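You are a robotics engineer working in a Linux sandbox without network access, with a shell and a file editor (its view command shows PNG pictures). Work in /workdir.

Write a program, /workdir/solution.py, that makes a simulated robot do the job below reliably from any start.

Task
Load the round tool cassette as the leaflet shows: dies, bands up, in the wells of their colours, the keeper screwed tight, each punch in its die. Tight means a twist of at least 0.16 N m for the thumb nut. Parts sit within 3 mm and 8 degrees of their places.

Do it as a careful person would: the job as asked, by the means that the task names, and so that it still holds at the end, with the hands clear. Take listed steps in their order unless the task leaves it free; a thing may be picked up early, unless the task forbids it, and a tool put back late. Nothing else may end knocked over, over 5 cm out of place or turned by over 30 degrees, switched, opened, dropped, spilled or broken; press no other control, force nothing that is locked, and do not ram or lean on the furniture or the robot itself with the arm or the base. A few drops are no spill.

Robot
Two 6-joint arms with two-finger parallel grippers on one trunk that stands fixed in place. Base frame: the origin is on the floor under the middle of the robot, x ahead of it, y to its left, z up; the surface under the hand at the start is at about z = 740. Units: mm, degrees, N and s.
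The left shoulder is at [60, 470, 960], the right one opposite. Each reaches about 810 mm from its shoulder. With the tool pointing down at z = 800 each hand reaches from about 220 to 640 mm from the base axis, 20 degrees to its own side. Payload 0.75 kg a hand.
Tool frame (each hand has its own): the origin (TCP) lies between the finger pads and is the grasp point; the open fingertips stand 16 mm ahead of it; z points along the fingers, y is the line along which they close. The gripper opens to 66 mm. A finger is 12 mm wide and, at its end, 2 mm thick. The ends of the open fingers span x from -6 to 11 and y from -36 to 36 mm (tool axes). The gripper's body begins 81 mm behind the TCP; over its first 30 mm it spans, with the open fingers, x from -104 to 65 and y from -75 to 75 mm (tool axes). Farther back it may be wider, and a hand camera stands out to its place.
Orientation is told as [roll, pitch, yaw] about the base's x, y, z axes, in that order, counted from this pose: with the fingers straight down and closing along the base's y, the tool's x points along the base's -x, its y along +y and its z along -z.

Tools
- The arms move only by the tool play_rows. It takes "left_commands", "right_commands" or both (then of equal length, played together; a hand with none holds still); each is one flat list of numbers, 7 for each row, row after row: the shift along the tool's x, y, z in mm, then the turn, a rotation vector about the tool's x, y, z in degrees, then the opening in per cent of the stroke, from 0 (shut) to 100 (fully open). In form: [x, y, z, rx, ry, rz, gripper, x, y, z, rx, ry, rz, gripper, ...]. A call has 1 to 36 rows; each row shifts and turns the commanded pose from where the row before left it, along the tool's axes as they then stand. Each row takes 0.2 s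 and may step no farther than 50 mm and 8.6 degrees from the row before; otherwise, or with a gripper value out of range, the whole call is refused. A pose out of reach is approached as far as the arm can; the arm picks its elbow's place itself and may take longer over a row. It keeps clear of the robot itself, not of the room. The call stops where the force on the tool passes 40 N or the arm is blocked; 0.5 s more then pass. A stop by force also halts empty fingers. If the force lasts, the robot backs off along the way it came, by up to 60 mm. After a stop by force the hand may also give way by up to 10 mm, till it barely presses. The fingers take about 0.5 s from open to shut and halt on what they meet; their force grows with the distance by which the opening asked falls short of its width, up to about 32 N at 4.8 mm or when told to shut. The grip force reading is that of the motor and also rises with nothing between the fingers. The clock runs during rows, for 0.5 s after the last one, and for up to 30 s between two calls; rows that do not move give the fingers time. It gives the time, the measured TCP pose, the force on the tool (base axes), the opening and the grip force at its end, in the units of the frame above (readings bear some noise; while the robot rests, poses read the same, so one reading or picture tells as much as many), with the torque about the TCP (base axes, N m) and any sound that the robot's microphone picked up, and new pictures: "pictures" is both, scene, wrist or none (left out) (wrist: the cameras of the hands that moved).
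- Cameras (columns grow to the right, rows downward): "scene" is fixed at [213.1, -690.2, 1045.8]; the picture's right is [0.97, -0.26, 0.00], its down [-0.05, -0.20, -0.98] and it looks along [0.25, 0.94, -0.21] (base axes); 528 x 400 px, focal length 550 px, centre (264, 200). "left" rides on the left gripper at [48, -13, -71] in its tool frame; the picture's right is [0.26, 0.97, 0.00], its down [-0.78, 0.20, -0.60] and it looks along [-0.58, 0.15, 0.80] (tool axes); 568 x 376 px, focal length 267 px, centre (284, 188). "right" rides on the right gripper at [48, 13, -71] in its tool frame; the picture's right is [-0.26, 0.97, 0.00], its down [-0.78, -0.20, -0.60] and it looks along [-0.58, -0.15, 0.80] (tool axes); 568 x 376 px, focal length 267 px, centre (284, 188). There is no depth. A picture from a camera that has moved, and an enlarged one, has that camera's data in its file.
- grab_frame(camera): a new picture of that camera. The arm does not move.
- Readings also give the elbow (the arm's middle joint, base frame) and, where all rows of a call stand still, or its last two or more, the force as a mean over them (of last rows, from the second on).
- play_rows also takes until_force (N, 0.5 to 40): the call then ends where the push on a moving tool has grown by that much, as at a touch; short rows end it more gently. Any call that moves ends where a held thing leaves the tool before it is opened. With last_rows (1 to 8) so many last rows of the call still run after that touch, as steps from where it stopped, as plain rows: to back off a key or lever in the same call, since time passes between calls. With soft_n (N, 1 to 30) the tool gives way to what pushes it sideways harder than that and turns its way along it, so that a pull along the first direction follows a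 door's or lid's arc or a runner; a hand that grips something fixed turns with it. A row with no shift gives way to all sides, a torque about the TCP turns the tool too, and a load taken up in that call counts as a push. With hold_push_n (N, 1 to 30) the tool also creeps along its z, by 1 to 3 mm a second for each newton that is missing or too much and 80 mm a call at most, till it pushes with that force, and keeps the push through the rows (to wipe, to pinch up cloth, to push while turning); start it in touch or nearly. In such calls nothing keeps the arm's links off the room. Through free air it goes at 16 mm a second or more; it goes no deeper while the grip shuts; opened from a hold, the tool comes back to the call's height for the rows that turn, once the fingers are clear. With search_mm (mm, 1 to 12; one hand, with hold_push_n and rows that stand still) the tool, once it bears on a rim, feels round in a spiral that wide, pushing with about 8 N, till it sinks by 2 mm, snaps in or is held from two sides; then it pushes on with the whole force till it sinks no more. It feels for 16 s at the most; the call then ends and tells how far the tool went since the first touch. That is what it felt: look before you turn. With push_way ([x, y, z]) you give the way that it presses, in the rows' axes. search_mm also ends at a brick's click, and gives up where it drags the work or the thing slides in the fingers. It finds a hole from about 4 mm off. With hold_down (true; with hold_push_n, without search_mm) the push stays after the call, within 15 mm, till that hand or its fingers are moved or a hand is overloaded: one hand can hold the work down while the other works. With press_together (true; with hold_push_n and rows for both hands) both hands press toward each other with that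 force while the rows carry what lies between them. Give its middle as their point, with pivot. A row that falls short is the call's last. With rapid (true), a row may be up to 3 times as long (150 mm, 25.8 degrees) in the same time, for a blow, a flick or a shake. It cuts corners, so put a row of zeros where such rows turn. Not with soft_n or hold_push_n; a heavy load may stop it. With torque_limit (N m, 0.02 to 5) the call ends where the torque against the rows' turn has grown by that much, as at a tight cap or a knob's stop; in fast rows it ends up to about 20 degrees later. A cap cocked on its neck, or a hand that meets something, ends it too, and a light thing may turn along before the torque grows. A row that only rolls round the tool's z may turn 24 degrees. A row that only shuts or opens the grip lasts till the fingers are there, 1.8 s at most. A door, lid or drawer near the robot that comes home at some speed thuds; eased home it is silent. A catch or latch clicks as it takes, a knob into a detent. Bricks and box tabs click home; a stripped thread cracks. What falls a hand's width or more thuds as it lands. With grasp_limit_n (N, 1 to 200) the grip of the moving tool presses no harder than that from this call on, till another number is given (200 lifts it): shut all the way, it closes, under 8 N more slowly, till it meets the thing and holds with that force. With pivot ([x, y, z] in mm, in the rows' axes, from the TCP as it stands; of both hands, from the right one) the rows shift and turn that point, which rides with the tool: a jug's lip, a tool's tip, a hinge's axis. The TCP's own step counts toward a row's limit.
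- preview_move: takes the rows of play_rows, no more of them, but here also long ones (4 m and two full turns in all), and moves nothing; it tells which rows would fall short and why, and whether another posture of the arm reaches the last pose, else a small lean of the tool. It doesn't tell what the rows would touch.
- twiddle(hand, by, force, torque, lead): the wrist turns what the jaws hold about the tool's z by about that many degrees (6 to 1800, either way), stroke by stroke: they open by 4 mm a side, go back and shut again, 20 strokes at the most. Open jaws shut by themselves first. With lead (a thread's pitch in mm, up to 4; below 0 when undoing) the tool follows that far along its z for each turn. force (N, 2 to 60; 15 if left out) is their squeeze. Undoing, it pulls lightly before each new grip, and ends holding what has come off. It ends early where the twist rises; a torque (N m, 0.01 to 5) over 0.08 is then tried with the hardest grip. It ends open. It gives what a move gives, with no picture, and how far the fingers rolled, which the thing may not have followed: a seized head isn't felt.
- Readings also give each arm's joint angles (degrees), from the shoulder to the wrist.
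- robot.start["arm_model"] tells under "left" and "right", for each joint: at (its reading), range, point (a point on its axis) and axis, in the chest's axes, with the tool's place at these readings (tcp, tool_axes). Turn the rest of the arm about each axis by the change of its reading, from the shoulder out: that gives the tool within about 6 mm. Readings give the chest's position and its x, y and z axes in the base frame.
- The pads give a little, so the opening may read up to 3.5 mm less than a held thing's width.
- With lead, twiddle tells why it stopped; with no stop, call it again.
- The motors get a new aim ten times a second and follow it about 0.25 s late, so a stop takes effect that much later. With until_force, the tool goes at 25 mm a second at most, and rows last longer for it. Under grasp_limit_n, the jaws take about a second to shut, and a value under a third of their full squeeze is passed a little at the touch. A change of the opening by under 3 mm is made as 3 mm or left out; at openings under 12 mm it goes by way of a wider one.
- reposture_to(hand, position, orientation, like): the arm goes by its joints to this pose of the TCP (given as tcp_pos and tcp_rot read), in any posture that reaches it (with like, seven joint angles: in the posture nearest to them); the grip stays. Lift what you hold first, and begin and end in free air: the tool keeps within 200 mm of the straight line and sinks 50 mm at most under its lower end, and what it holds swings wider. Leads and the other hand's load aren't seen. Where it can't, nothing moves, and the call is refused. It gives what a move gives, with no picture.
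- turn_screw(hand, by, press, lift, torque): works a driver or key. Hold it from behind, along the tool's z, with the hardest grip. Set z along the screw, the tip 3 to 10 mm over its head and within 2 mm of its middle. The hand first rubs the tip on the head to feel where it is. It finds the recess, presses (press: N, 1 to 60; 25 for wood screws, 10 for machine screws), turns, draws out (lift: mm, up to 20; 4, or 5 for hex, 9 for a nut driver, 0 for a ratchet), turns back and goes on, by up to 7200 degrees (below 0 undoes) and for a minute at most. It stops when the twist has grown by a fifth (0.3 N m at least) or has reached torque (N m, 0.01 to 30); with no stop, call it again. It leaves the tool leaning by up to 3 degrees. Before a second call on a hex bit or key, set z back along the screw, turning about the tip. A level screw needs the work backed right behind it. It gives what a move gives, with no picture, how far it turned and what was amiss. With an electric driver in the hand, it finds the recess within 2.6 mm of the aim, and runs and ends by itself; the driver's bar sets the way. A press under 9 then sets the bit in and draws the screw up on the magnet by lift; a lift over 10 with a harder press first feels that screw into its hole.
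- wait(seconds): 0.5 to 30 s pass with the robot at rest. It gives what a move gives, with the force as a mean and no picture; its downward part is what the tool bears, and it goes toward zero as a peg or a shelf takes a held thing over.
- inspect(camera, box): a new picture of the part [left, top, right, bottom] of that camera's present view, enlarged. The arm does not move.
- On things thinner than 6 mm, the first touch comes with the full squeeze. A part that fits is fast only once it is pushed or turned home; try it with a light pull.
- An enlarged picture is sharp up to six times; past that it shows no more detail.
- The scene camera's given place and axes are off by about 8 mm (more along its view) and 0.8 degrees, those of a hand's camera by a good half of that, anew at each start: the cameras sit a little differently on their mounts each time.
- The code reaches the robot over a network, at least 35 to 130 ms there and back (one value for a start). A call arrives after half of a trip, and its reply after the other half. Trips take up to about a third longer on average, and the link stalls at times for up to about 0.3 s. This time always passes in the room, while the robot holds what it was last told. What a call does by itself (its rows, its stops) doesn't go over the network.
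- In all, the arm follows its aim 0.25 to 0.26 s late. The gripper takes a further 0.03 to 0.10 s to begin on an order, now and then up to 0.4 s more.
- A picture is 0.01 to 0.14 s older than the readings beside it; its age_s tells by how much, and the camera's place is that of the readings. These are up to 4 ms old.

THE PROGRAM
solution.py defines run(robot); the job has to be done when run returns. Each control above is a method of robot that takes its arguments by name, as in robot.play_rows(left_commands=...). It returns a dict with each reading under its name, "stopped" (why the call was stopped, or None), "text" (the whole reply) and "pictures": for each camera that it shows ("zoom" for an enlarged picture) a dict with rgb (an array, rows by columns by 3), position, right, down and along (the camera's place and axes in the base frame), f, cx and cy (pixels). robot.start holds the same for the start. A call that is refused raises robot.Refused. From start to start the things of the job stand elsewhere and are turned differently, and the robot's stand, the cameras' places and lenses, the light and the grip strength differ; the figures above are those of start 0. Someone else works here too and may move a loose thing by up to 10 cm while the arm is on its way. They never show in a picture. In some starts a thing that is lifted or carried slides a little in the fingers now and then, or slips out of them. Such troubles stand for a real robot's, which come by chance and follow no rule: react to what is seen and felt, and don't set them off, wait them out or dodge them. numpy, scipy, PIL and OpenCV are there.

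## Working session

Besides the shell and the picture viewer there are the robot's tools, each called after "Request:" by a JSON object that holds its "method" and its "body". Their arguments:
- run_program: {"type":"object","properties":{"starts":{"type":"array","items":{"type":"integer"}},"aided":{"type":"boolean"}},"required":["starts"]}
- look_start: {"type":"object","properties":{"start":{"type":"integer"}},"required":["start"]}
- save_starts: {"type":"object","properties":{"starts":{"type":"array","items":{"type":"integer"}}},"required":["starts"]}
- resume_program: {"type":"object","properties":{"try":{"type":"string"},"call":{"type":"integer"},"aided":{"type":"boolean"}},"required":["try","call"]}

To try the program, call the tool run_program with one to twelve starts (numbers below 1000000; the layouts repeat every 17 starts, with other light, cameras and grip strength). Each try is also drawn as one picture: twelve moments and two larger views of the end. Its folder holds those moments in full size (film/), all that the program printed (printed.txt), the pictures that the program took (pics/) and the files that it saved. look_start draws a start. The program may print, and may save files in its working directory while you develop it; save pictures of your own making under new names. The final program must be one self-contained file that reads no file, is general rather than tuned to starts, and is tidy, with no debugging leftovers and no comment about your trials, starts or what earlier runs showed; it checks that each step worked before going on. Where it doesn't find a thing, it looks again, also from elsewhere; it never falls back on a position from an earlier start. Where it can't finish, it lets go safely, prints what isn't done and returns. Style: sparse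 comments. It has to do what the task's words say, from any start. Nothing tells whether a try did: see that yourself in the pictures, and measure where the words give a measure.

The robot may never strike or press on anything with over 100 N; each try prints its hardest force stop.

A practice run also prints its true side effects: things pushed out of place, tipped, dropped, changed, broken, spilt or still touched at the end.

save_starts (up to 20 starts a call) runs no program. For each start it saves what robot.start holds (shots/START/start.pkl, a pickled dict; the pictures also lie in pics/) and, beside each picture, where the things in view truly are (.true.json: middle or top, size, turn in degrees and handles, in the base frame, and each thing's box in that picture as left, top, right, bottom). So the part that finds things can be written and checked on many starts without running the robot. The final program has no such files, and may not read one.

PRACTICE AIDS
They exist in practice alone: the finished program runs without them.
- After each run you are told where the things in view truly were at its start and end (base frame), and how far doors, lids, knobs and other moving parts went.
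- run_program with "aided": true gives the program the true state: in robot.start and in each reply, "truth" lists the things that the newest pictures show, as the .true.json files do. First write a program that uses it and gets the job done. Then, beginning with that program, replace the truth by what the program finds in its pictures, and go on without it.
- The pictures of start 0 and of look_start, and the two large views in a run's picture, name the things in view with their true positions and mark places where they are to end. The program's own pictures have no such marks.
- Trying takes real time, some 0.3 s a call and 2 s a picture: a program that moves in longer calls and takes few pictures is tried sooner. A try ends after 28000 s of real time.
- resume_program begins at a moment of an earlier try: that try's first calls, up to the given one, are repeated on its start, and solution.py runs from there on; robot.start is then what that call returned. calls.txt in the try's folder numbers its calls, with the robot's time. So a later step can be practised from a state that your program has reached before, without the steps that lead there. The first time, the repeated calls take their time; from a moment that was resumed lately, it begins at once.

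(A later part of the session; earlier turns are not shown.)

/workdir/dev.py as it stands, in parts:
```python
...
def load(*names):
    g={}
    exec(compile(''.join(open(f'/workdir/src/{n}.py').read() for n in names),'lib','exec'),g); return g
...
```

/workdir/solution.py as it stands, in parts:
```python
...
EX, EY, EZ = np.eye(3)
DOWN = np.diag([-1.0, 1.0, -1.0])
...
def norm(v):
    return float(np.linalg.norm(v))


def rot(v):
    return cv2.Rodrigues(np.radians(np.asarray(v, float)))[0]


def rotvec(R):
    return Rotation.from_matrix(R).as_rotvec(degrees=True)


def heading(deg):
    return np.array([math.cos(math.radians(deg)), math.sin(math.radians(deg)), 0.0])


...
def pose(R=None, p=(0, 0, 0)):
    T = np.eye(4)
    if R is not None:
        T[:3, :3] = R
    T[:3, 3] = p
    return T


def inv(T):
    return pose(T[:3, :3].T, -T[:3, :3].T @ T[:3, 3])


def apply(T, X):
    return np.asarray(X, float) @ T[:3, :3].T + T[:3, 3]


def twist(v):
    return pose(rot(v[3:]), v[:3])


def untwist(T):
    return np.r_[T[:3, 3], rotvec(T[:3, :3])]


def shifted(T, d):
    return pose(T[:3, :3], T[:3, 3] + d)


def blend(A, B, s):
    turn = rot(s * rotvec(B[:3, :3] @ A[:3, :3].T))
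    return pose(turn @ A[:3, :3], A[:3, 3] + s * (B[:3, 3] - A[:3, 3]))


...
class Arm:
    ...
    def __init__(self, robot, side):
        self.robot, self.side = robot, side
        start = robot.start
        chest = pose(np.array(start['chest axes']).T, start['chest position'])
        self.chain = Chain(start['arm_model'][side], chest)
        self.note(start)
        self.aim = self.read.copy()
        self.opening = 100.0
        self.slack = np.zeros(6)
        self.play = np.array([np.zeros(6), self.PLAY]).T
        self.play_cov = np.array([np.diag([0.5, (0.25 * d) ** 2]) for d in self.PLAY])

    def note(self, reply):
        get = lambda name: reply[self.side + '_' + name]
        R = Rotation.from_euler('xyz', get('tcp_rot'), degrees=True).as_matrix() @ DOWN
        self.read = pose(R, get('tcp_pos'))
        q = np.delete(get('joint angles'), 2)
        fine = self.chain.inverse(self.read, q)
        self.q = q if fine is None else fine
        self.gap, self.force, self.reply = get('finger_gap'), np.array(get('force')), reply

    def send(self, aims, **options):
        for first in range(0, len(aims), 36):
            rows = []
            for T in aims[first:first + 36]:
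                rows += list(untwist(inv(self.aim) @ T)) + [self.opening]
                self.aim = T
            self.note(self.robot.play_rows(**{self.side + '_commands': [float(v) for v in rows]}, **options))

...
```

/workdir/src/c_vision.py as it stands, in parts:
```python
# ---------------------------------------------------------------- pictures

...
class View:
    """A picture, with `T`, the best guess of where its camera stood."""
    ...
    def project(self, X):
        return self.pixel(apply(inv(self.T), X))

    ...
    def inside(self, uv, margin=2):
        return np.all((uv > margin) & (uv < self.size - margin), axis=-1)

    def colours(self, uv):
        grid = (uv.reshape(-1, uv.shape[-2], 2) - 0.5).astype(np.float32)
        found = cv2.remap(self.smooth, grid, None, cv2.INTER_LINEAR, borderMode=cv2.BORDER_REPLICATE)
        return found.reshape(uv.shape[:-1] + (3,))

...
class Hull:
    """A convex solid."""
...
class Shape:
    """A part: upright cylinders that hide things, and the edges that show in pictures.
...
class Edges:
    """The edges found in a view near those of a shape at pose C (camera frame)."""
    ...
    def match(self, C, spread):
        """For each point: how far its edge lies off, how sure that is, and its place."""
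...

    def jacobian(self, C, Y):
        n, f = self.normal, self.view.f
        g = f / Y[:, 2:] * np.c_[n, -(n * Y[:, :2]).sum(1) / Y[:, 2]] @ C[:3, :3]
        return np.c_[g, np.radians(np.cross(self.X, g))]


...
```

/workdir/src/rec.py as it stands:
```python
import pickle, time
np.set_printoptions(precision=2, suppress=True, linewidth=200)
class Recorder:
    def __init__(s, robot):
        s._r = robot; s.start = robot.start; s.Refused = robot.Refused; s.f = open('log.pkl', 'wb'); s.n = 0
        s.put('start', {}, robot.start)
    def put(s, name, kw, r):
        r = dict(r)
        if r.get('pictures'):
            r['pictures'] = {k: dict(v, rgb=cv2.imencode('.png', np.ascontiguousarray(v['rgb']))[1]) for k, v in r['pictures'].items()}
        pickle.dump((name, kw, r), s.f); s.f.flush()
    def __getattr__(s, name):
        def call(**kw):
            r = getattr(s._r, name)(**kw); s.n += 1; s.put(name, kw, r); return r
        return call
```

View /workdir/tmp/m.png

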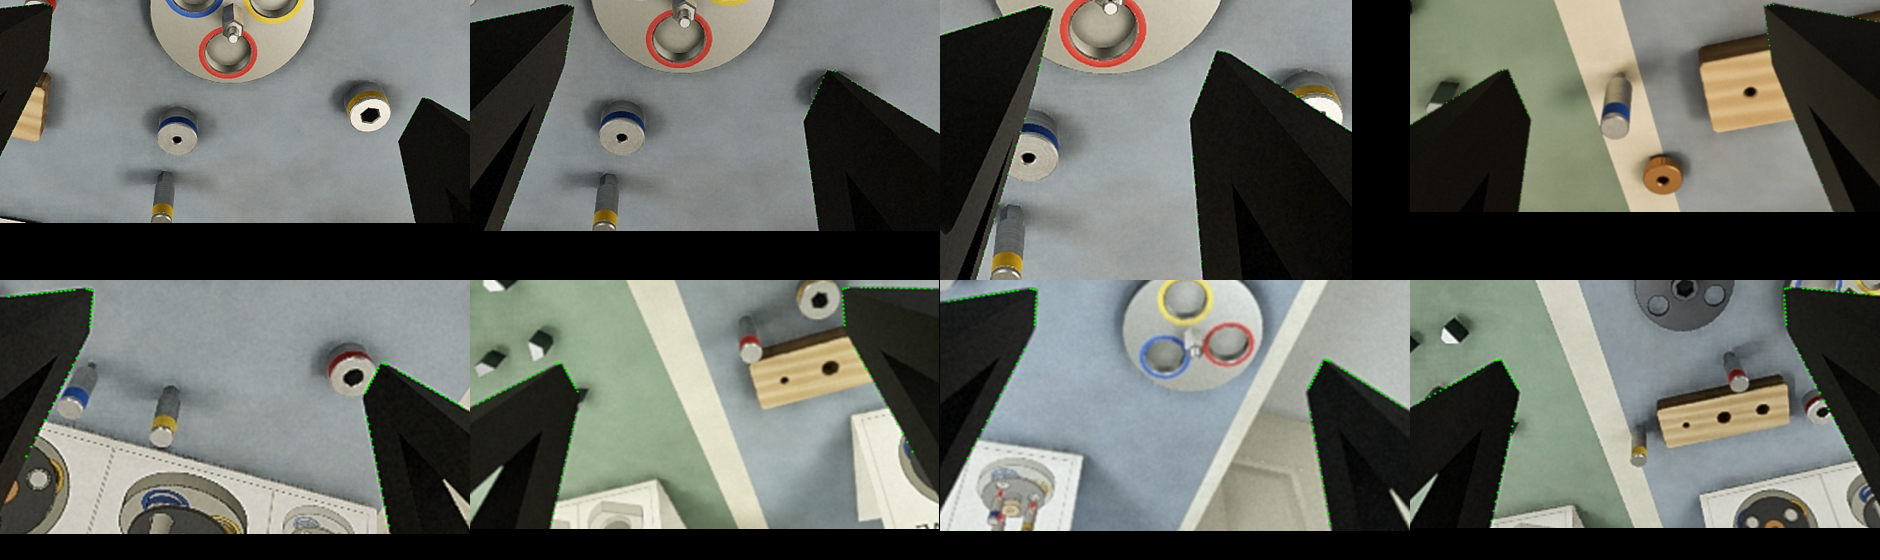

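```bash
cd /workdir
cat > src/b_arm.py <<'EOF'
# ---------------------------------------------------------------- the arms

def turns(axis, deg):
    """Rotations about the y (1) or z (2) axis, for an array of angles."""
    a = np.radians(deg)
    R = np.zeros(np.shape(a) + (3, 3))
    i, j = (axis + 1) % 3, (axis + 2) % 3
    R[..., axis, axis] = 1
    R[..., i, i] = R[..., j, j] = np.cos(a)
    R[..., j, i], R[..., i, j] = np.sin(a), -np.sin(a)
    return R


class Chain:
    """Waist, shoulder, elbow, forearm roll, wrist pitch and wrist roll of one arm."""

    def __init__(self, model, chest):
        point, tcp = apply(chest, model['point']), apply(chest, model['tcp'])
        self.shoulder, upper = point[1], point[3] - point[1]
        self.upper, self.fore, self.hand = norm(upper), norm(point[5] - point[3]), norm(tcp - point[5])
        bend = math.degrees(math.acos(upper[2] / self.upper)) - model['at'][1]
        limits = np.delete(model['range'], 2, axis=0) + np.array([0, bend, -bend, 0, 0, 0])[:, None]
        self.low = np.maximum(limits[:, 0] + 6, [-110, -60, 20, -100, 15, -180])
        self.high = np.minimum(limits[:, 1] - [6, 2, 6, 6, 6, 6], [110, 90, 140, 100, 120, 180])

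    def forward(self, q):
        q = np.moveaxis(np.asarray(q, float), -1, 0)
        waist = turns(2, q[0])
        fore = waist @ turns(1, q[1] + q[2])
        T = np.zeros(q.shape[1:] + (4, 4))
        T[..., :3, :3] = fore @ turns(2, q[3]) @ turns(1, q[4]) @ turns(2, q[5])
        T[..., :3, 3] = (self.shoulder + self.upper * (waist @ turns(1, q[1]))[..., 2]
                         + self.fore * fore[..., 2] + self.hand * T[..., :3, 2])
        T[..., 3, 3] = 1
        return T

    def inverse(self, T):
        """Joint angles; a pose out of reach gives a straight elbow."""
        w = np.moveaxis(T[..., :3, 3] - self.hand * T[..., :3, 2] - self.shoulder, -1, 0)
        cos = ((w ** 2).sum(0) - self.upper ** 2 - self.fore ** 2) / (2 * self.upper * self.fore)
        elbow = np.arccos(np.clip(cos, -1, 1))
        shoulder = np.arctan2(np.hypot(w[0], w[1]), w[2]) - np.arctan2(
            self.fore * np.sin(elbow), self.upper + self.fore * np.cos(elbow))
        waist = np.arctan2(w[1], w[0])
        fore = turns(2, np.degrees(waist)) @ turns(1, np.degrees(shoulder + elbow))
        M = np.swapaxes(fore, -1, -2) @ T[..., :3, :3]
        return np.degrees(np.stack([waist, shoulder, elbow, np.arctan2(M[..., 1, 2], M[..., 0, 2]),
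                                    np.arccos(np.clip(M[..., 2, 2], -1, 1)),
                                    np.arctan2(M[..., 2, 1], -M[..., 2, 0])], -1))

    def room(self, q):
        """Degrees left to the nearest joint limit."""
        return np.minimum(q - self.low, self.high - q).min(-1)

    def jacobian(self, q, point=(0, 0, 0)):
        T = self.forward(q + np.vstack([np.zeros(6), 0.01 * np.eye(6)]))
        p = T[:, :3, :3] @ np.asarray(point, float) + T[:, :3, 3]
        return np.c_[p[1:] - p[0], rotvec(T[1:, :3, :3] @ T[0, :3, :3].T)].T / 0.01


class Belief:
    """One Kalman filter for the errors of both arms and the places of the parts."""

    def __init__(self):
        self.x, self.P, self.slots = np.zeros(0), np.zeros((0, 0)), {}

    def reset(self, name, value, sigma):
        if name not in self.slots:
            self.slots[name] = np.arange(len(value)) + len(self.x)
            self.x, self.P = np.pad(self.x, (0, len(value))), np.pad(self.P, (0, len(value)))
        i = self.slots[name]
        self.x[i], self.P[i], self.P[:, i] = value, 0, 0
        self.loosen(name, sigma)

    def loosen(self, name, sigma):
        i = self.slots[name]
        self.P[i, i] += np.square(sigma)

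    def __getitem__(self, name):
        return self.x[self.slots[name]]

    def linearise(self, names, model, x):
        """The pose that `model` predicts from the state x, and its slopes as twists."""
        split = lambda y: [y[self.slots[name]] for name in names]
        T, J = model(*split(x)), np.zeros((6, len(x)))
        for i in np.concatenate([self.slots[name] for name in names]):
            y = x.copy()
            y[i] += 0.01
            J[:, i] = untwist(inv(T) @ model(*split(y))) / 0.01
        return T, J

    def predict(self, names, model):
        T, J = self.linearise(names, model, self.x)
        return T, J @ self.P @ J.T

    def update(self, names, model, seen, noise):
        x = self.x
        for _ in range(3):
            T, J = self.linearise(names, model, x)
            gain = self.P @ J.T @ np.linalg.inv(J @ self.P @ J.T + noise)
            x = self.x + gain @ (J @ (x - self.x) - untwist(inv(seen) @ T))
        self.x, self.P = x, self.P - gain @ J @ self.P
        self.P = (self.P + self.P.T) / 2


class Blocked(Exception):
    """A step could not be done as planned."""


class Arm:
    """Moves one hand to true poses, making up for the joints' offsets, friction and sag."""

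    STROKE = 66.0
    FRICTION = np.array([0.14, 1.1, 0.38, 0.15, 0.2, 0.12])
    # joint offsets, camera mount, shift of the whole arm, bending of the joints under their load
    ERRORS = np.r_[[2, 1.5, 1.5, 3, 3, 3], [4, 4, 5, 0.4, 0.4, 0.5], [2, 2, 4], [0, 0.04, 0.06, 0.1, 0.1, 0]]

    def __init__(self, robot, side, belief):
        self.robot, self.side, self.belief = robot, side, belief
        self.sign = 1 if side == 'left' else -1
        start = robot.start
        self.chain = Chain(start['arm_model'][side], pose(np.array(start['chest axes']).T, start['chest position']))
        belief.reset(side, 0 * self.ERRORS, self.ERRORS)
        self.note(start)
        camera = View(start['pictures'][side]).T
        self.mount = pose(self.read[:3, :3].T @ camera[:3, :3], (48.0, -12.6 * self.sign, -71.1))
        self.camera_shift = (self.read @ self.mount - camera)[:3, 3]
        self.opening, self.load = self.STROKE, None
        self.play = np.c_[np.zeros(6), self.FRICTION]
        self.play_cov = np.array([np.diag([0.0, (0.03 + 0.12 * f) ** 2]) for f in self.FRICTION])
        self.lose_aim()

    def note(self, reply):
        get = lambda name: reply[self.side + '_' + name]
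        self.read = pose(Rotation.from_euler('xyz', get('tcp_rot'), degrees=True).as_matrix() @ DOWN, get('tcp_pos'))
        self.q, self.gap, self.reply = self.chain.inverse(self.read), get('finger_gap'), reply

    def lose_aim(self):
        """After the robot has steered by itself, the commanded pose is only known roughly."""
        self.aim = self.read.copy()
        self.play[:, 0] = 0
        self.play_cov[:, 0, 0] = 1.0
        self.play_cov[:, 0, 1] = self.play_cov[:, 1, 0] = 0

    def offsets(self, q, errors):
        lever = (self.chain.forward(q + 0.01 * np.eye(6))[:, 2, 3] - self.chain.forward(q)[2, 3]) / 0.01
        return errors[:6] + errors[15:] * lever

    def tool(self, q=None, errors=None):
        q = self.q if q is None else q
        errors = self.belief[self.side] if errors is None else errors
        return shifted(self.chain.forward(q + self.offsets(q, errors)), errors[12:15])

    def eye(self, errors=None):
        errors = self.belief[self.side] if errors is None else errors
        return self.mount @ twist(errors[6:12])

    def joints(self, T):
        """The readings at which the tool truly stands at T (one pose or many)."""
        errors = self.belief[self.side]
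        T = np.array(T)
        T[..., :3, 3] -= errors[12:15]
        q = self.chain.inverse(T)
        return q - (self.offsets(q - errors[:6], errors) if q.ndim == 1 else errors[:6])

    def reaches(self, T):
        q = self.joints(T)
        return (self.chain.room(q) >= 0) & (q[..., 2] + self.belief[self.side][2] > 12)

    def send(self, aims, **options):
        for first in range(0, len(aims), 36):
            rows = []
            for T in aims[first:first + 36]:
                rows += [*untwist(inv(self.aim) @ T), 100 * self.opening / self.STROKE]
                self.aim = T
            self.note(self.robot.play_rows(**{self.side + '_commands': [float(v) for v in rows]}, **options))
            if self.reply['stopped']:
                self.lose_aim()
                raise Blocked(f"the {self.side} hand was stopped: {self.reply['stopped']}")

    def follow(self, path, rest=1, learn=True, **options):
        """Play a path of joint readings, each joint's command leading it by its friction."""
        start, lead = self.q, self.chain.inverse(self.aim) - self.q
        aims, way, mark = [self.aim], np.zeros(6), start
        for q in path:
            moving = np.abs(q - mark) > 0.04
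            way, mark = np.where(moving, np.sign(q - mark), way), np.where(moving, q, mark)
            lead = np.where(way != 0, self.play[:, 0] + way * self.play[:, 1], lead)
            last, T = aims[-1], self.chain.forward(q + lead)
            step = untwist(inv(last) @ T)
            n = math.ceil(max(norm(step[:3]) / 49.5, norm(step[3:]) / 8.5, 1e-6))
            aims += [blend(last, T, (i + 1) / n) for i in range(n)]
        self.send(aims[1:] + aims[-1:] * rest, **options)
        travel = np.abs(self.q - start)
        self.belief.loosen(self.side, np.r_[0.004 * np.sqrt(travel + travel[:3].sum()), np.zeros(15)])
        self.play_cov[:, 0, 0] += 0.03 ** 2 + (0.008 * norm(travel[:5]) + 0.002 * travel[5]) ** 2
        for j in np.flatnonzero(way) if learn else ():
            if travel[j] > 0.08 or way[j] * (path[-1][j] - self.q[j]) > 0.06:
                h, P = np.array([1.0, way[j]]), self.play_cov[j]
                gain = P @ h / (h @ P @ h + 0.08 ** 2)
                self.play[j] += gain * np.clip(path[-1][j] + lead[j] - self.q[j] - h @ self.play[j], -3, 3)
                P -= np.outer(gain, h @ P)
        self.play[:, 1] = np.clip(self.play[:, 1], 0.5 * self.FRICTION, 2 * self.FRICTION)

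    def straight(self, start, goal, step=25.0):
        """A path along a straight line that slows down towards its end."""
        d = untwist(inv(start) @ goal)
        n = math.ceil(1.5 * max(norm(d[:3]) / step, norm(d[3:]) / 7, 0.1))
        return [self.joints(blend(start, goal, math.sin(math.pi / 2 * (k + 1) / n))) for k in range(n)]

    def line(self, goal, step=25.0, **options):
        self.follow(self.straight(self.tool(), goal, step), **options)

    def settle(self, goal, point, within, tries=5):
        """Nudge the joints till `point` of the tool stands over its place; its height matters little."""
        weight = np.array([3, 3, 0.4, 1.5, 1.5, 1.0])
        for left in range(tries, -1, -1):
            now = self.tool()
            miss = np.r_[apply(goal, point) - apply(now, point), rotvec(goal[:3, :3] @ now[:3, :3].T)]
            if not left or (norm(miss[:2]) < within and abs(miss[2]) < 2.5 and norm(miss[3:]) < 1.2):
                return norm(miss[:2])
            A = np.vstack([weight[:, None] * self.chain.jacobian(self.q, point), np.diag([1, 4, 2, 1, 1, 1])])
            self.follow([self.q + np.linalg.lstsq(A, np.r_[weight * miss, np.zeros(6)], rcond=None)[0]])

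    def fingers(self, opening, **options):
        self.opening = min(opening, self.STROKE)
        self.send([self.aim] * 2, **options)

    def look(self, at=None, radius=0.0):
        """A picture from the hand; with `at`, an enlarged one of that ball."""
        if at is None:
            picture = self.robot.grab_frame(camera=self.side)['pictures'][self.side]
        else:
            wide = View(self.robot.start['pictures'][self.side])
            wide.T = self.tool() @ self.eye()
            ring = at + radius * np.array([wide.T[:3, :2] @ heading(a)[:2] for a in range(0, 360, 45)])
            uv = wide.project(ring)
            low, high = np.clip(uv.min(0), 0, wide.size - 40), np.clip(uv.max(0), 40, wide.size)
            box = [float(v) for v in (*low, *np.maximum(high, low + 20))]
            picture = self.robot.inspect(camera=self.side, box=box)['pictures']['zoom']
        return self.own(View(picture, self.gains))

    def own(self, view):
        """Give a picture of this hand its true camera pose, and the fingers that hide things in it."""
        self.q = view.q = self.chain.inverse(shifted(view.T, self.camera_shift) @ inv(self.mount))
        view.arm, view.T = self, self.tool() @ self.eye()
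        view.blockers = [(inv(self.eye()), finger) for finger in finger_hulls(self.gap)]
        return view


EOF
python3 - <<'EOF'
import re
s=open('/workdir/src/d_parts.py').read()
s+='''def finger_corners(gap, grow=0.0):
    """Corners of both fingers in the tool frame, level by level from the tip."""
    levels = [(15.2, -1.3, 8.5, 0.0, 1.8), (-7.0, -8.5, 13.0, 1.8, 11.8), (-24.0, -15.0, 19.0, 3.5, 21.0),
              (-47.0, -27.0, 28.0, 5.5, 29.0), (-62.0, -22.0, 22.0, 6.0, 29.0)]
    return [np.array([[(x, side * (gap / 2 + y), z + grow) for x in (back - grow, front + grow)
                       for y in (inner - grow, outer + grow)] for z, back, front, inner, outer in levels])
            for side in (1, -1)]


def finger_hulls(gap):
    return [Hull(corners.reshape(-1, 3)) for corners in finger_corners(gap, 0.8)]


def fingers_shape(gap):
    s = Shape()
    rim = np.array([(12.8, 11.58, -7.0), (8.45, 1.62, 15.04), (8.45, 0.03, 15.04),
                    (-1.25, -0.13, 14.68), (-14.05, 3.44, -21.0)]) + gap / 2 * EY
    for points in (rim, (rim * (1, -1, 1))[::-1]):
        for a, b in zip(points, points[1:]):
            s.line(a, b, 'dark')
    return s


'''
open('/workdir/src/d_parts.py','w').write(s)
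s=open('/workdir/src/c_vision.py').read()
s+='''def refine(view, shape, C, prior, cov, blur=1.5):
    """Fit the shape's edges, starting at C, which may be `blur` mm off.

    Gives the pose, the information that the edges hold about it, and the share of them found."""
    stiff = np.linalg.inv(cov + 1e-6 * np.eye(6))
    mm = view.f / max(C[2, 3], 20.0)
    fine = max(0.7, 0.13 * mm)
    for spread in np.geomspace(max(blur * mm, 1.5), fine, 5):
        edges = Edges(view, shape, C, 2.5 * spread)
        if len(edges.X) < 12:
            return C, np.zeros((6, 6)), 0.0
        for _ in range(3):
            off, sure, Y = edges.match(C, spread)
            J = edges.jacobian(C, Y)
            w = sure * edges.weight * min(1.0, 120 / len(off)) / spread ** 2
            info = (J.T * w) @ J
            C = C @ twist(np.linalg.solve(info + stiff, J.T @ (w * off) - stiff @ untwist(inv(prior) @ C)))
    return C, info, edges.found(C, fine) * min(1.0, edges.share / 0.35)


def spin(view, shape, C, period):
    """Turn the shape about its axis to where its edges match best."""
    spread = max(1.0, 0.4 * view.f / C[2, 3])
    turned = [C @ pose(rot(EZ * a)) for a in np.arange(0, period, 4.0)]
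    return max(turned, key=lambda T: Edges(view, shape, T, 2.5 * spread).found(T, spread))


'''
s=s.replace('''    def jacobian(self, C, Y):''','''    def found(self, C, spread):
        if not len(self.X):
            return 0.0
        return float(np.average(self.match(C, spread)[1], weights=self.weight))

    def jacobian(self, C, Y):''')
open('/workdir/src/c_vision.py','w').write(s)
EOF
cat > t9.py <<'EOF'
from dev import *
globals().update(load('a_geom','b_arm','c_vision','d_parts'))
class Rb: pass
rows=[]
for i in range(17):
    r=Rb(); r.start=s=pickle.load(open(f'shots/{i}/start.pkl','rb')); B=Belief()
    for side in ('left','right'):
        a=Arm(r,side,B)
        if i==0: print(a.q,s[side+'_joint angles'],a.chain.upper,a.chain.fore,a.chain.hand,a.chain.low,a.chain.high,np.abs(a.chain.forward(a.q)-a.read).max())
    for cam in ('left','right','scene'):
        v=View(s['pictures'][cam]); x,y=np.meshgrid(np.arange(320,560,8.),np.arange(-60,240,8.)); uv=v.project(np.c_[x.ravel(),y.ravel(),0*x.ravel()+740]); uv=uv[v.inside(uv)]
        c=v.colours(uv[None])[0]; c=c[c.mean(1)>50]; m=np.median(c,0)
        g=v.rgb.reshape(-1,3); w=g[(g.mean(1)>np.percentile(g.mean(1),85))&(g.max(1)<250)]; wm=np.median(w,0)
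        rows.append(np.r_[m/m.mean(),m.mean(),(m/wm)/(m/wm).mean()])
rows=np.array(rows); print(rows.mean(0),rows.std(0),rows.min(0),rows.max(0),np.median(rows,0),sep='\n')
EOF
python3 t9.py
```

```text
[-59.65  19.72  64.56  -0.01  96.3  -59.65] [59.6, 8.5, 0.0, 75.8, 0.0, 96.3, 59.6] 305.85954292779553 299.96748157091963 199.80973449759642 [-110.  -60.   20. -100.   15. -169.] [110.    79.22 140.   100.   120.   169.  ] 2.2737367544323206e-13
[52.84 32.68 55.6   0.04 92.5  52.84] [52.8, 21.4, 0.0, 66.8, 0.0, 92.5, 52.8] 305.88380146715855 299.9794159604955 199.8202191971575 [-110.  -60.   20. -100.   15. -169.] [110.    79.23 140.   100.   120.   169.  ] 4.263256414560601e-14
[  0.96   1.01   1.03 157.47   0.93   1.     1.08]
[ 0.03  0.01  0.03 19.57  0.01  0.01  0.02]
[  0.89   0.98   0.94 123.77   0.9    0.98   1.02]
[  1.04   1.04   1.11 204.04   0.97   1.02   1.11]
[  0.96   1.01   1.03 154.64   0.93   0.99   1.08]
```

```bash
cd /workdir && ls -la . src runs && cat src/a_geom.py src/b_arm.py
```

```text
.:
total 112
drwxr-xr-x  8 agent agent  4096 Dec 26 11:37 .
drwxr-xr-x 22 root  root   4096 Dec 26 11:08 ..
-rw-r--r--  1 agent agent  1839 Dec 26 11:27 dev.py
-rw-r--r--  1 agent agent  2282 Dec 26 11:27 exp1.py
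-rw-r--r--  1 agent agent   689 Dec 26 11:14 mont.py
drwxr-xr-x  2 agent agent  4096 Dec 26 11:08 pics
-rw-r--r--  1 agent agent  1035 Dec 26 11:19 plot.py
drwxr-xr-x  8 agent agent  4096 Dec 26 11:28 runs
drwxr-xr-x 19 agent agent  4096 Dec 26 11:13 shots
-rw-r--r--  1 agent agent 17315 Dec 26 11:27 solution.py
drwxr-xr-x  2 agent agent  4096 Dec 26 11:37 src
drwxr-xr-x  3 agent agent  4096 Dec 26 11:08 start0
-rw-r--r--  1 agent agent  1260 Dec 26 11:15 t1.py
-rw-r--r--  1 agent agent  1406 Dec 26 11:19 t2.py
-rw-r--r--  1 agent agent  1176 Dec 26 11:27 t3.py
-rw-r--r--  1 agent agent  1534 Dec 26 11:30 t4.py
-rw-r--r--  1 agent agent  4102 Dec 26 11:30 t5.py
-rw-r--r--  1 agent agent  2122 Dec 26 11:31 t6.py
-rw-r--r--  1 agent agent  1782 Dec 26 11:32 t7.py
-rw-r--r--  1 agent agent  3413 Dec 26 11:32 t8.py
-rw-r--r--  1 agent agent   991 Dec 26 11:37 t9.py
drwxr-xr-x  2 agent agent  4096 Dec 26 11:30 tmp

runs:
total 32
drwxr-xr-x 8 agent agent 4096 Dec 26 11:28 .
drwxr-xr-x 8 agent agent 4096 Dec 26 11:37 ..
drwxr-xr-x 4 agent agent 4096 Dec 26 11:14 002_start2
drwxr-xr-x 3 agent agent 4096 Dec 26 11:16 003_start13
drwxr-xr-x 4 agent agent 4096 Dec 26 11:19 004_start0
drwxr-xr-x 4 agent agent 4096 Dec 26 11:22 005_start0
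drwxr-xr-x 4 agent agent 4096 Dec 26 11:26 006_start0
drwxr-xr-x 4 agent agent 4096 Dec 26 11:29 007_start0

src:
total 52
drwxr-xr-x 2 agent agent  4096 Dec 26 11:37 .
drwxr-xr-x 8 agent agent  4096 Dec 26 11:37 ..
-rw-r--r-- 1 agent agent  1830 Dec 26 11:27 a_geom.py
-rw-r--r-- 1 agent agent 12283 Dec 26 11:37 b_arm.py
-rw-r--r-- 1 agent agent  4681 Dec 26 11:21 b_arm0.py
-rw-r--r-- 1 agent agent 11324 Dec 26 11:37 c_vision.py
-rw-r--r-- 1 agent agent  3366 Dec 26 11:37 d_parts.py
-rw-r--r-- 1 agent agent   702 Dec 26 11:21 rec.py
"""Loads the round tool cassette: dies, keeper, thumb nut, punches."""
import math

import cv2
import numpy as np
from scipy.spatial import ConvexHull
from scipy.spatial.transform import Rotation

EX, EY, EZ = np.eye(3)
DOWN = np.diag([-1.0, 1.0, -1.0])


# ---------------------------------------------------------------- geometry

def unit(v):
    v = np.asarray(v, float)
    return v / np.maximum(np.linalg.norm(v, axis=-1, keepdims=True), 1e-12)


def norm(v):
    return float(np.linalg.norm(v))


def rot(v):
    return cv2.Rodrigues(np.radians(np.asarray(v, float)))[0]


def rotvec(R):
    return Rotation.from_matrix(R).as_rotvec(degrees=True)


def heading(deg):
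    return np.array([math.cos(math.radians(deg)), math.sin(math.radians(deg)), 0.0])


def bearing(v):
    return math.degrees(math.atan2(v[1], v[0]))


def wrap(deg, period=360.0):
    return (deg + period / 2) % period - period / 2


def swing(a, b):
    """The least rotation that turns direction a into b."""
    c = np.cross(a, b)
    return rot(unit(c) * math.degrees(math.atan2(norm(c), np.dot(a, b))))


def pose(R=None, p=(0, 0, 0)):
    T = np.eye(4)
    if R is not None:
        T[:3, :3] = R
    T[:3, 3] = p
    return T


def inv(T):
    return pose(T[:3, :3].T, -T[:3, :3].T @ T[:3, 3])


def apply(T, X):
    return np.asarray(X, float) @ T[:3, :3].T + T[:3, 3]


def twist(v):
    return pose(rot(v[3:]), v[:3])


def untwist(T):
    return np.r_[T[:3, 3], rotvec(T[:3, :3])]


def shifted(T, d):
    return pose(T[:3, :3], T[:3, 3] + d)


def blend(A, B, s):
    turn = rot(s * rotvec(B[:3, :3] @ A[:3, :3].T))
    return pose(turn @ A[:3, :3], A[:3, 3] + s * (B[:3, 3] - A[:3, 3]))


def hand_axes(yaw, lean):
    """Fingers down, leaning by `lean` so that they point along `yaw`."""
    return rot(EZ * yaw) @ rot(-EY * lean) @ DOWN


# ---------------------------------------------------------------- the arms

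def turns(axis, deg):
    """Rotations about the y (1) or z (2) axis, for an array of angles."""
    a = np.radians(deg)
    R = np.zeros(np.shape(a) + (3, 3))
    i, j = (axis + 1) % 3, (axis + 2) % 3
    R[..., axis, axis] = 1
    R[..., i, i] = R[..., j, j] = np.cos(a)
    R[..., j, i], R[..., i, j] = np.sin(a), -np.sin(a)
    return R


class Chain:
    """Waist, shoulder, elbow, forearm roll, wrist pitch and wrist roll of one arm."""

    def __init__(self, model, chest):
        point, tcp = apply(chest, model['point']), apply(chest, model['tcp'])
        self.shoulder, upper = point[1], point[3] - point[1]
        self.upper, self.fore, self.hand = norm(upper), norm(point[5] - point[3]), norm(tcp - point[5])
        bend = math.degrees(math.acos(upper[2] / self.upper)) - model['at'][1]
        limits = np.delete(model['range'], 2, axis=0) + np.array([0, bend, -bend, 0, 0, 0])[:, None]
        self.low = np.maximum(limits[:, 0] + 6, [-110, -60, 20, -100, 15, -180])
        self.high = np.minimum(limits[:, 1] - [6, 2, 6, 6, 6, 6], [110, 90, 140, 100, 120, 180])

    def forward(self, q):
        q = np.moveaxis(np.asarray(q, float), -1, 0)
        waist = turns(2, q[0])
        fore = waist @ turns(1, q[1] + q[2])
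        T = np.zeros(q.shape[1:] + (4, 4))
        T[..., :3, :3] = fore @ turns(2, q[3]) @ turns(1, q[4]) @ turns(2, q[5])
        T[..., :3, 3] = (self.shoulder + self.upper * (waist @ turns(1, q[1]))[..., 2]
                         + self.fore * fore[..., 2] + self.hand * T[..., :3, 2])
        T[..., 3, 3] = 1
        return T

    def inverse(self, T):
        """Joint angles; a pose out of reach gives a straight elbow."""
        w = np.moveaxis(T[..., :3, 3] - self.hand * T[..., :3, 2] - self.shoulder, -1, 0)
        cos = ((w ** 2).sum(0) - self.upper ** 2 - self.fore ** 2) / (2 * self.upper * self.fore)
        elbow = np.arccos(np.clip(cos, -1, 1))
        shoulder = np.arctan2(np.hypot(w[0], w[1]), w[2]) - np.arctan2(
            self.fore * np.sin(elbow), self.upper + self.fore * np.cos(elbow))
        waist = np.arctan2(w[1], w[0])
        fore = turns(2, np.degrees(waist)) @ turns(1, np.degrees(shoulder + elbow))
        M = np.swapaxes(fore, -1, -2) @ T[..., :3, :3]
        return np.degrees(np.stack([waist, shoulder, elbow, np.arctan2(M[..., 1, 2], M[..., 0, 2]),
                                    np.arccos(np.clip(M[..., 2, 2], -1, 1)),
                                    np.arctan2(M[..., 2, 1], -M[..., 2, 0])], -1))

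    def room(self, q):
        """Degrees left to the nearest joint limit."""
        return np.minimum(q - self.low, self.high - q).min(-1)

    def jacobian(self, q, point=(0, 0, 0)):
        T = self.forward(q + np.vstack([np.zeros(6), 0.01 * np.eye(6)]))
        p = T[:, :3, :3] @ np.asarray(point, float) + T[:, :3, 3]
        return np.c_[p[1:] - p[0], rotvec(T[1:, :3, :3] @ T[0, :3, :3].T)].T / 0.01


class Belief:
    """One Kalman filter for the errors of both arms and the places of the parts."""

    def __init__(self):
        self.x, self.P, self.slots = np.zeros(0), np.zeros((0, 0)), {}

    def reset(self, name, value, sigma):
        if name not in self.slots:
            self.slots[name] = np.arange(len(value)) + len(self.x)
            self.x, self.P = np.pad(self.x, (0, len(value))), np.pad(self.P, (0, len(value)))
        i = self.slots[name]
        self.x[i], self.P[i], self.P[:, i] = value, 0, 0
        self.loosen(name, sigma)

    def loosen(self, name, sigma):
        i = self.slots[name]
        self.P[i, i] += np.square(sigma)

    def __getitem__(self, name):
        return self.x[self.slots[name]]

    def linearise(self, names, model, x):
        """The pose that `model` predicts from the state x, and its slopes as twists."""
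        split = lambda y: [y[self.slots[name]] for name in names]
        T, J = model(*split(x)), np.zeros((6, len(x)))
        for i in np.concatenate([self.slots[name] for name in names]):
            y = x.copy()
            y[i] += 0.01
            J[:, i] = untwist(inv(T) @ model(*split(y))) / 0.01
        return T, J

    def predict(self, names, model):
        T, J = self.linearise(names, model, self.x)
        return T, J @ self.P @ J.T

    def update(self, names, model, seen, noise):
        x = self.x
        for _ in range(3):
            T, J = self.linearise(names, model, x)
            gain = self.P @ J.T @ np.linalg.inv(J @ self.P @ J.T + noise)
            x = self.x + gain @ (J @ (x - self.x) - untwist(inv(seen) @ T))
        self.x, self.P = x, self.P - gain @ J @ self.P
        self.P = (self.P + self.P.T) / 2


class Blocked(Exception):
    """A step could not be done as planned."""


class Arm:
    """Moves one hand to true poses, making up for the joints' offsets, friction and sag."""

    STROKE = 66.0
    FRICTION = np.array([0.14, 1.1, 0.38, 0.15, 0.2, 0.12])
    # joint offsets, camera mount, shift of the whole arm, bending of the joints under their load
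    ERRORS = np.r_[[2, 1.5, 1.5, 3, 3, 3], [4, 4, 5, 0.4, 0.4, 0.5], [2, 2, 4], [0, 0.04, 0.06, 0.1, 0.1, 0]]

    def __init__(self, robot, side, belief):
        self.robot, self.side, self.belief = robot, side, belief
        self.sign = 1 if side == 'left' else -1
        start = robot.start
        self.chain = Chain(start['arm_model'][side], pose(np.array(start['chest axes']).T, start['chest position']))
        belief.reset(side, 0 * self.ERRORS, self.ERRORS)
        self.note(start)
        camera = View(start['pictures'][side]).T
        self.mount = pose(self.read[:3, :3].T @ camera[:3, :3], (48.0, -12.6 * self.sign, -71.1))
        self.camera_shift = (self.read @ self.mount - camera)[:3, 3]
        self.opening, self.load = self.STROKE, None
        self.play = np.c_[np.zeros(6), self.FRICTION]
        self.play_cov = np.array([np.diag([0.0, (0.03 + 0.12 * f) ** 2]) for f in self.FRICTION])
        self.lose_aim()

    def note(self, reply):
        get = lambda name: reply[self.side + '_' + name]
        self.read = pose(Rotation.from_euler('xyz', get('tcp_rot'), degrees=True).as_matrix() @ DOWN, get('tcp_pos'))
        self.q, self.gap, self.reply = self.chain.inverse(self.read), get('finger_gap'), reply

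    def lose_aim(self):
        """After the robot has steered by itself, the commanded pose is only known roughly."""
        self.aim = self.read.copy()
        self.play[:, 0] = 0
        self.play_cov[:, 0, 0] = 1.0
        self.play_cov[:, 0, 1] = self.play_cov[:, 1, 0] = 0

    def offsets(self, q, errors):
        lever = (self.chain.forward(q + 0.01 * np.eye(6))[:, 2, 3] - self.chain.forward(q)[2, 3]) / 0.01
        return errors[:6] + errors[15:] * lever

    def tool(self, q=None, errors=None):
        q = self.q if q is None else q
        errors = self.belief[self.side] if errors is None else errors
        return shifted(self.chain.forward(q + self.offsets(q, errors)), errors[12:15])

    def eye(self, errors=None):
        errors = self.belief[self.side] if errors is None else errors
        return self.mount @ twist(errors[6:12])

    def joints(self, T):
        """The readings at which the tool truly stands at T (one pose or many)."""
        errors = self.belief[self.side]
        T = np.array(T)
        T[..., :3, 3] -= errors[12:15]
        q = self.chain.inverse(T)
        return q - (self.offsets(q - errors[:6], errors) if q.ndim == 1 else errors[:6])

    def reaches(self, T):
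        q = self.joints(T)
        return (self.chain.room(q) >= 0) & (q[..., 2] + self.belief[self.side][2] > 12)

    def send(self, aims, **options):
        for first in range(0, len(aims), 36):
            rows = []
            for T in aims[first:first + 36]:
                rows += [*untwist(inv(self.aim) @ T), 100 * self.opening / self.STROKE]
                self.aim = T
            self.note(self.robot.play_rows(**{self.side + '_commands': [float(v) for v in rows]}, **options))
            if self.reply['stopped']:
                self.lose_aim()
                raise Blocked(f"the {self.side} hand was stopped: {self.reply['stopped']}")

    def follow(self, path, rest=1, learn=True, **options):
        """Play a path of joint readings, each joint's command leading it by its friction."""
        start, lead = self.q, self.chain.inverse(self.aim) - self.q
        aims, way, mark = [self.aim], np.zeros(6), start
        for q in path:
            moving = np.abs(q - mark) > 0.04
            way, mark = np.where(moving, np.sign(q - mark), way), np.where(moving, q, mark)
            lead = np.where(way != 0, self.play[:, 0] + way * self.play[:, 1], lead)
            last, T = aims[-1], self.chain.forward(q + lead)
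            step = untwist(inv(last) @ T)
            n = math.ceil(max(norm(step[:3]) / 49.5, norm(step[3:]) / 8.5, 1e-6))
            aims += [blend(last, T, (i + 1) / n) for i in range(n)]
        self.send(aims[1:] + aims[-1:] * rest, **options)
        travel = np.abs(self.q - start)
        self.belief.loosen(self.side, np.r_[0.004 * np.sqrt(travel + travel[:3].sum()), np.zeros(15)])
        self.play_cov[:, 0, 0] += 0.03 ** 2 + (0.008 * norm(travel[:5]) + 0.002 * travel[5]) ** 2
        for j in np.flatnonzero(way) if learn else ():
            if travel[j] > 0.08 or way[j] * (path[-1][j] - self.q[j]) > 0.06:
                h, P = np.array([1.0, way[j]]), self.play_cov[j]
                gain = P @ h / (h @ P @ h + 0.08 ** 2)
                self.play[j] += gain * np.clip(path[-1][j] + lead[j] - self.q[j] - h @ self.play[j], -3, 3)
                P -= np.outer(gain, h @ P)
        self.play[:, 1] = np.clip(self.play[:, 1], 0.5 * self.FRICTION, 2 * self.FRICTION)

    def straight(self, start, goal, step=25.0):
        """A path along a straight line that slows down towards its end."""
        d = untwist(inv(start) @ goal)
        n = math.ceil(1.5 * max(norm(d[:3]) / step, norm(d[3:]) / 7, 0.1))
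        return [self.joints(blend(start, goal, math.sin(math.pi / 2 * (k + 1) / n))) for k in range(n)]

    def line(self, goal, step=25.0, **options):
        self.follow(self.straight(self.tool(), goal, step), **options)

    def settle(self, goal, point, within, tries=5):
        """Nudge the joints till `point` of the tool stands over its place; its height matters little."""
        weight = np.array([3, 3, 0.4, 1.5, 1.5, 1.0])
        for left in range(tries, -1, -1):
            now = self.tool()
            miss = np.r_[apply(goal, point) - apply(now, point), rotvec(goal[:3, :3] @ now[:3, :3].T)]
            if not left or (norm(miss[:2]) < within and abs(miss[2]) < 2.5 and norm(miss[3:]) < 1.2):
                return norm(miss[:2])
            A = np.vstack([weight[:, None] * self.chain.jacobian(self.q, point), np.diag([1, 4, 2, 1, 1, 1])])
            self.follow([self.q + np.linalg.lstsq(A, np.r_[weight * miss, np.zeros(6)], rcond=None)[0]])

    def fingers(self, opening, **options):
        self.opening = min(opening, self.STROKE)
        self.send([self.aim] * 2, **options)

    def look(self, at=None, radius=0.0):
        """A picture from the hand; with `at`, an enlarged one of that ball."""
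        if at is None:
            picture = self.robot.grab_frame(camera=self.side)['pictures'][self.side]
        else:
            wide = View(self.robot.start['pictures'][self.side])
            wide.T = self.tool() @ self.eye()
            ring = at + radius * np.array([wide.T[:3, :2] @ heading(a)[:2] for a in range(0, 360, 45)])
            uv = wide.project(ring)
            low, high = np.clip(uv.min(0), 0, wide.size - 40), np.clip(uv.max(0), 40, wide.size)
            box = [float(v) for v in (*low, *np.maximum(high, low + 20))]
            picture = self.robot.inspect(camera=self.side, box=box)['pictures']['zoom']
        return self.own(View(picture, self.gains))

    def own(self, view):
        """Give a picture of this hand its true camera pose, and the fingers that hide things in it."""
        self.q = view.q = self.chain.inverse(shifted(view.T, self.camera_shift) @ inv(self.mount))
        view.arm, view.T = self, self.tool() @ self.eye()
        view.blockers = [(inv(self.eye()), finger) for finger in finger_hulls(self.gap)]
        return view
```

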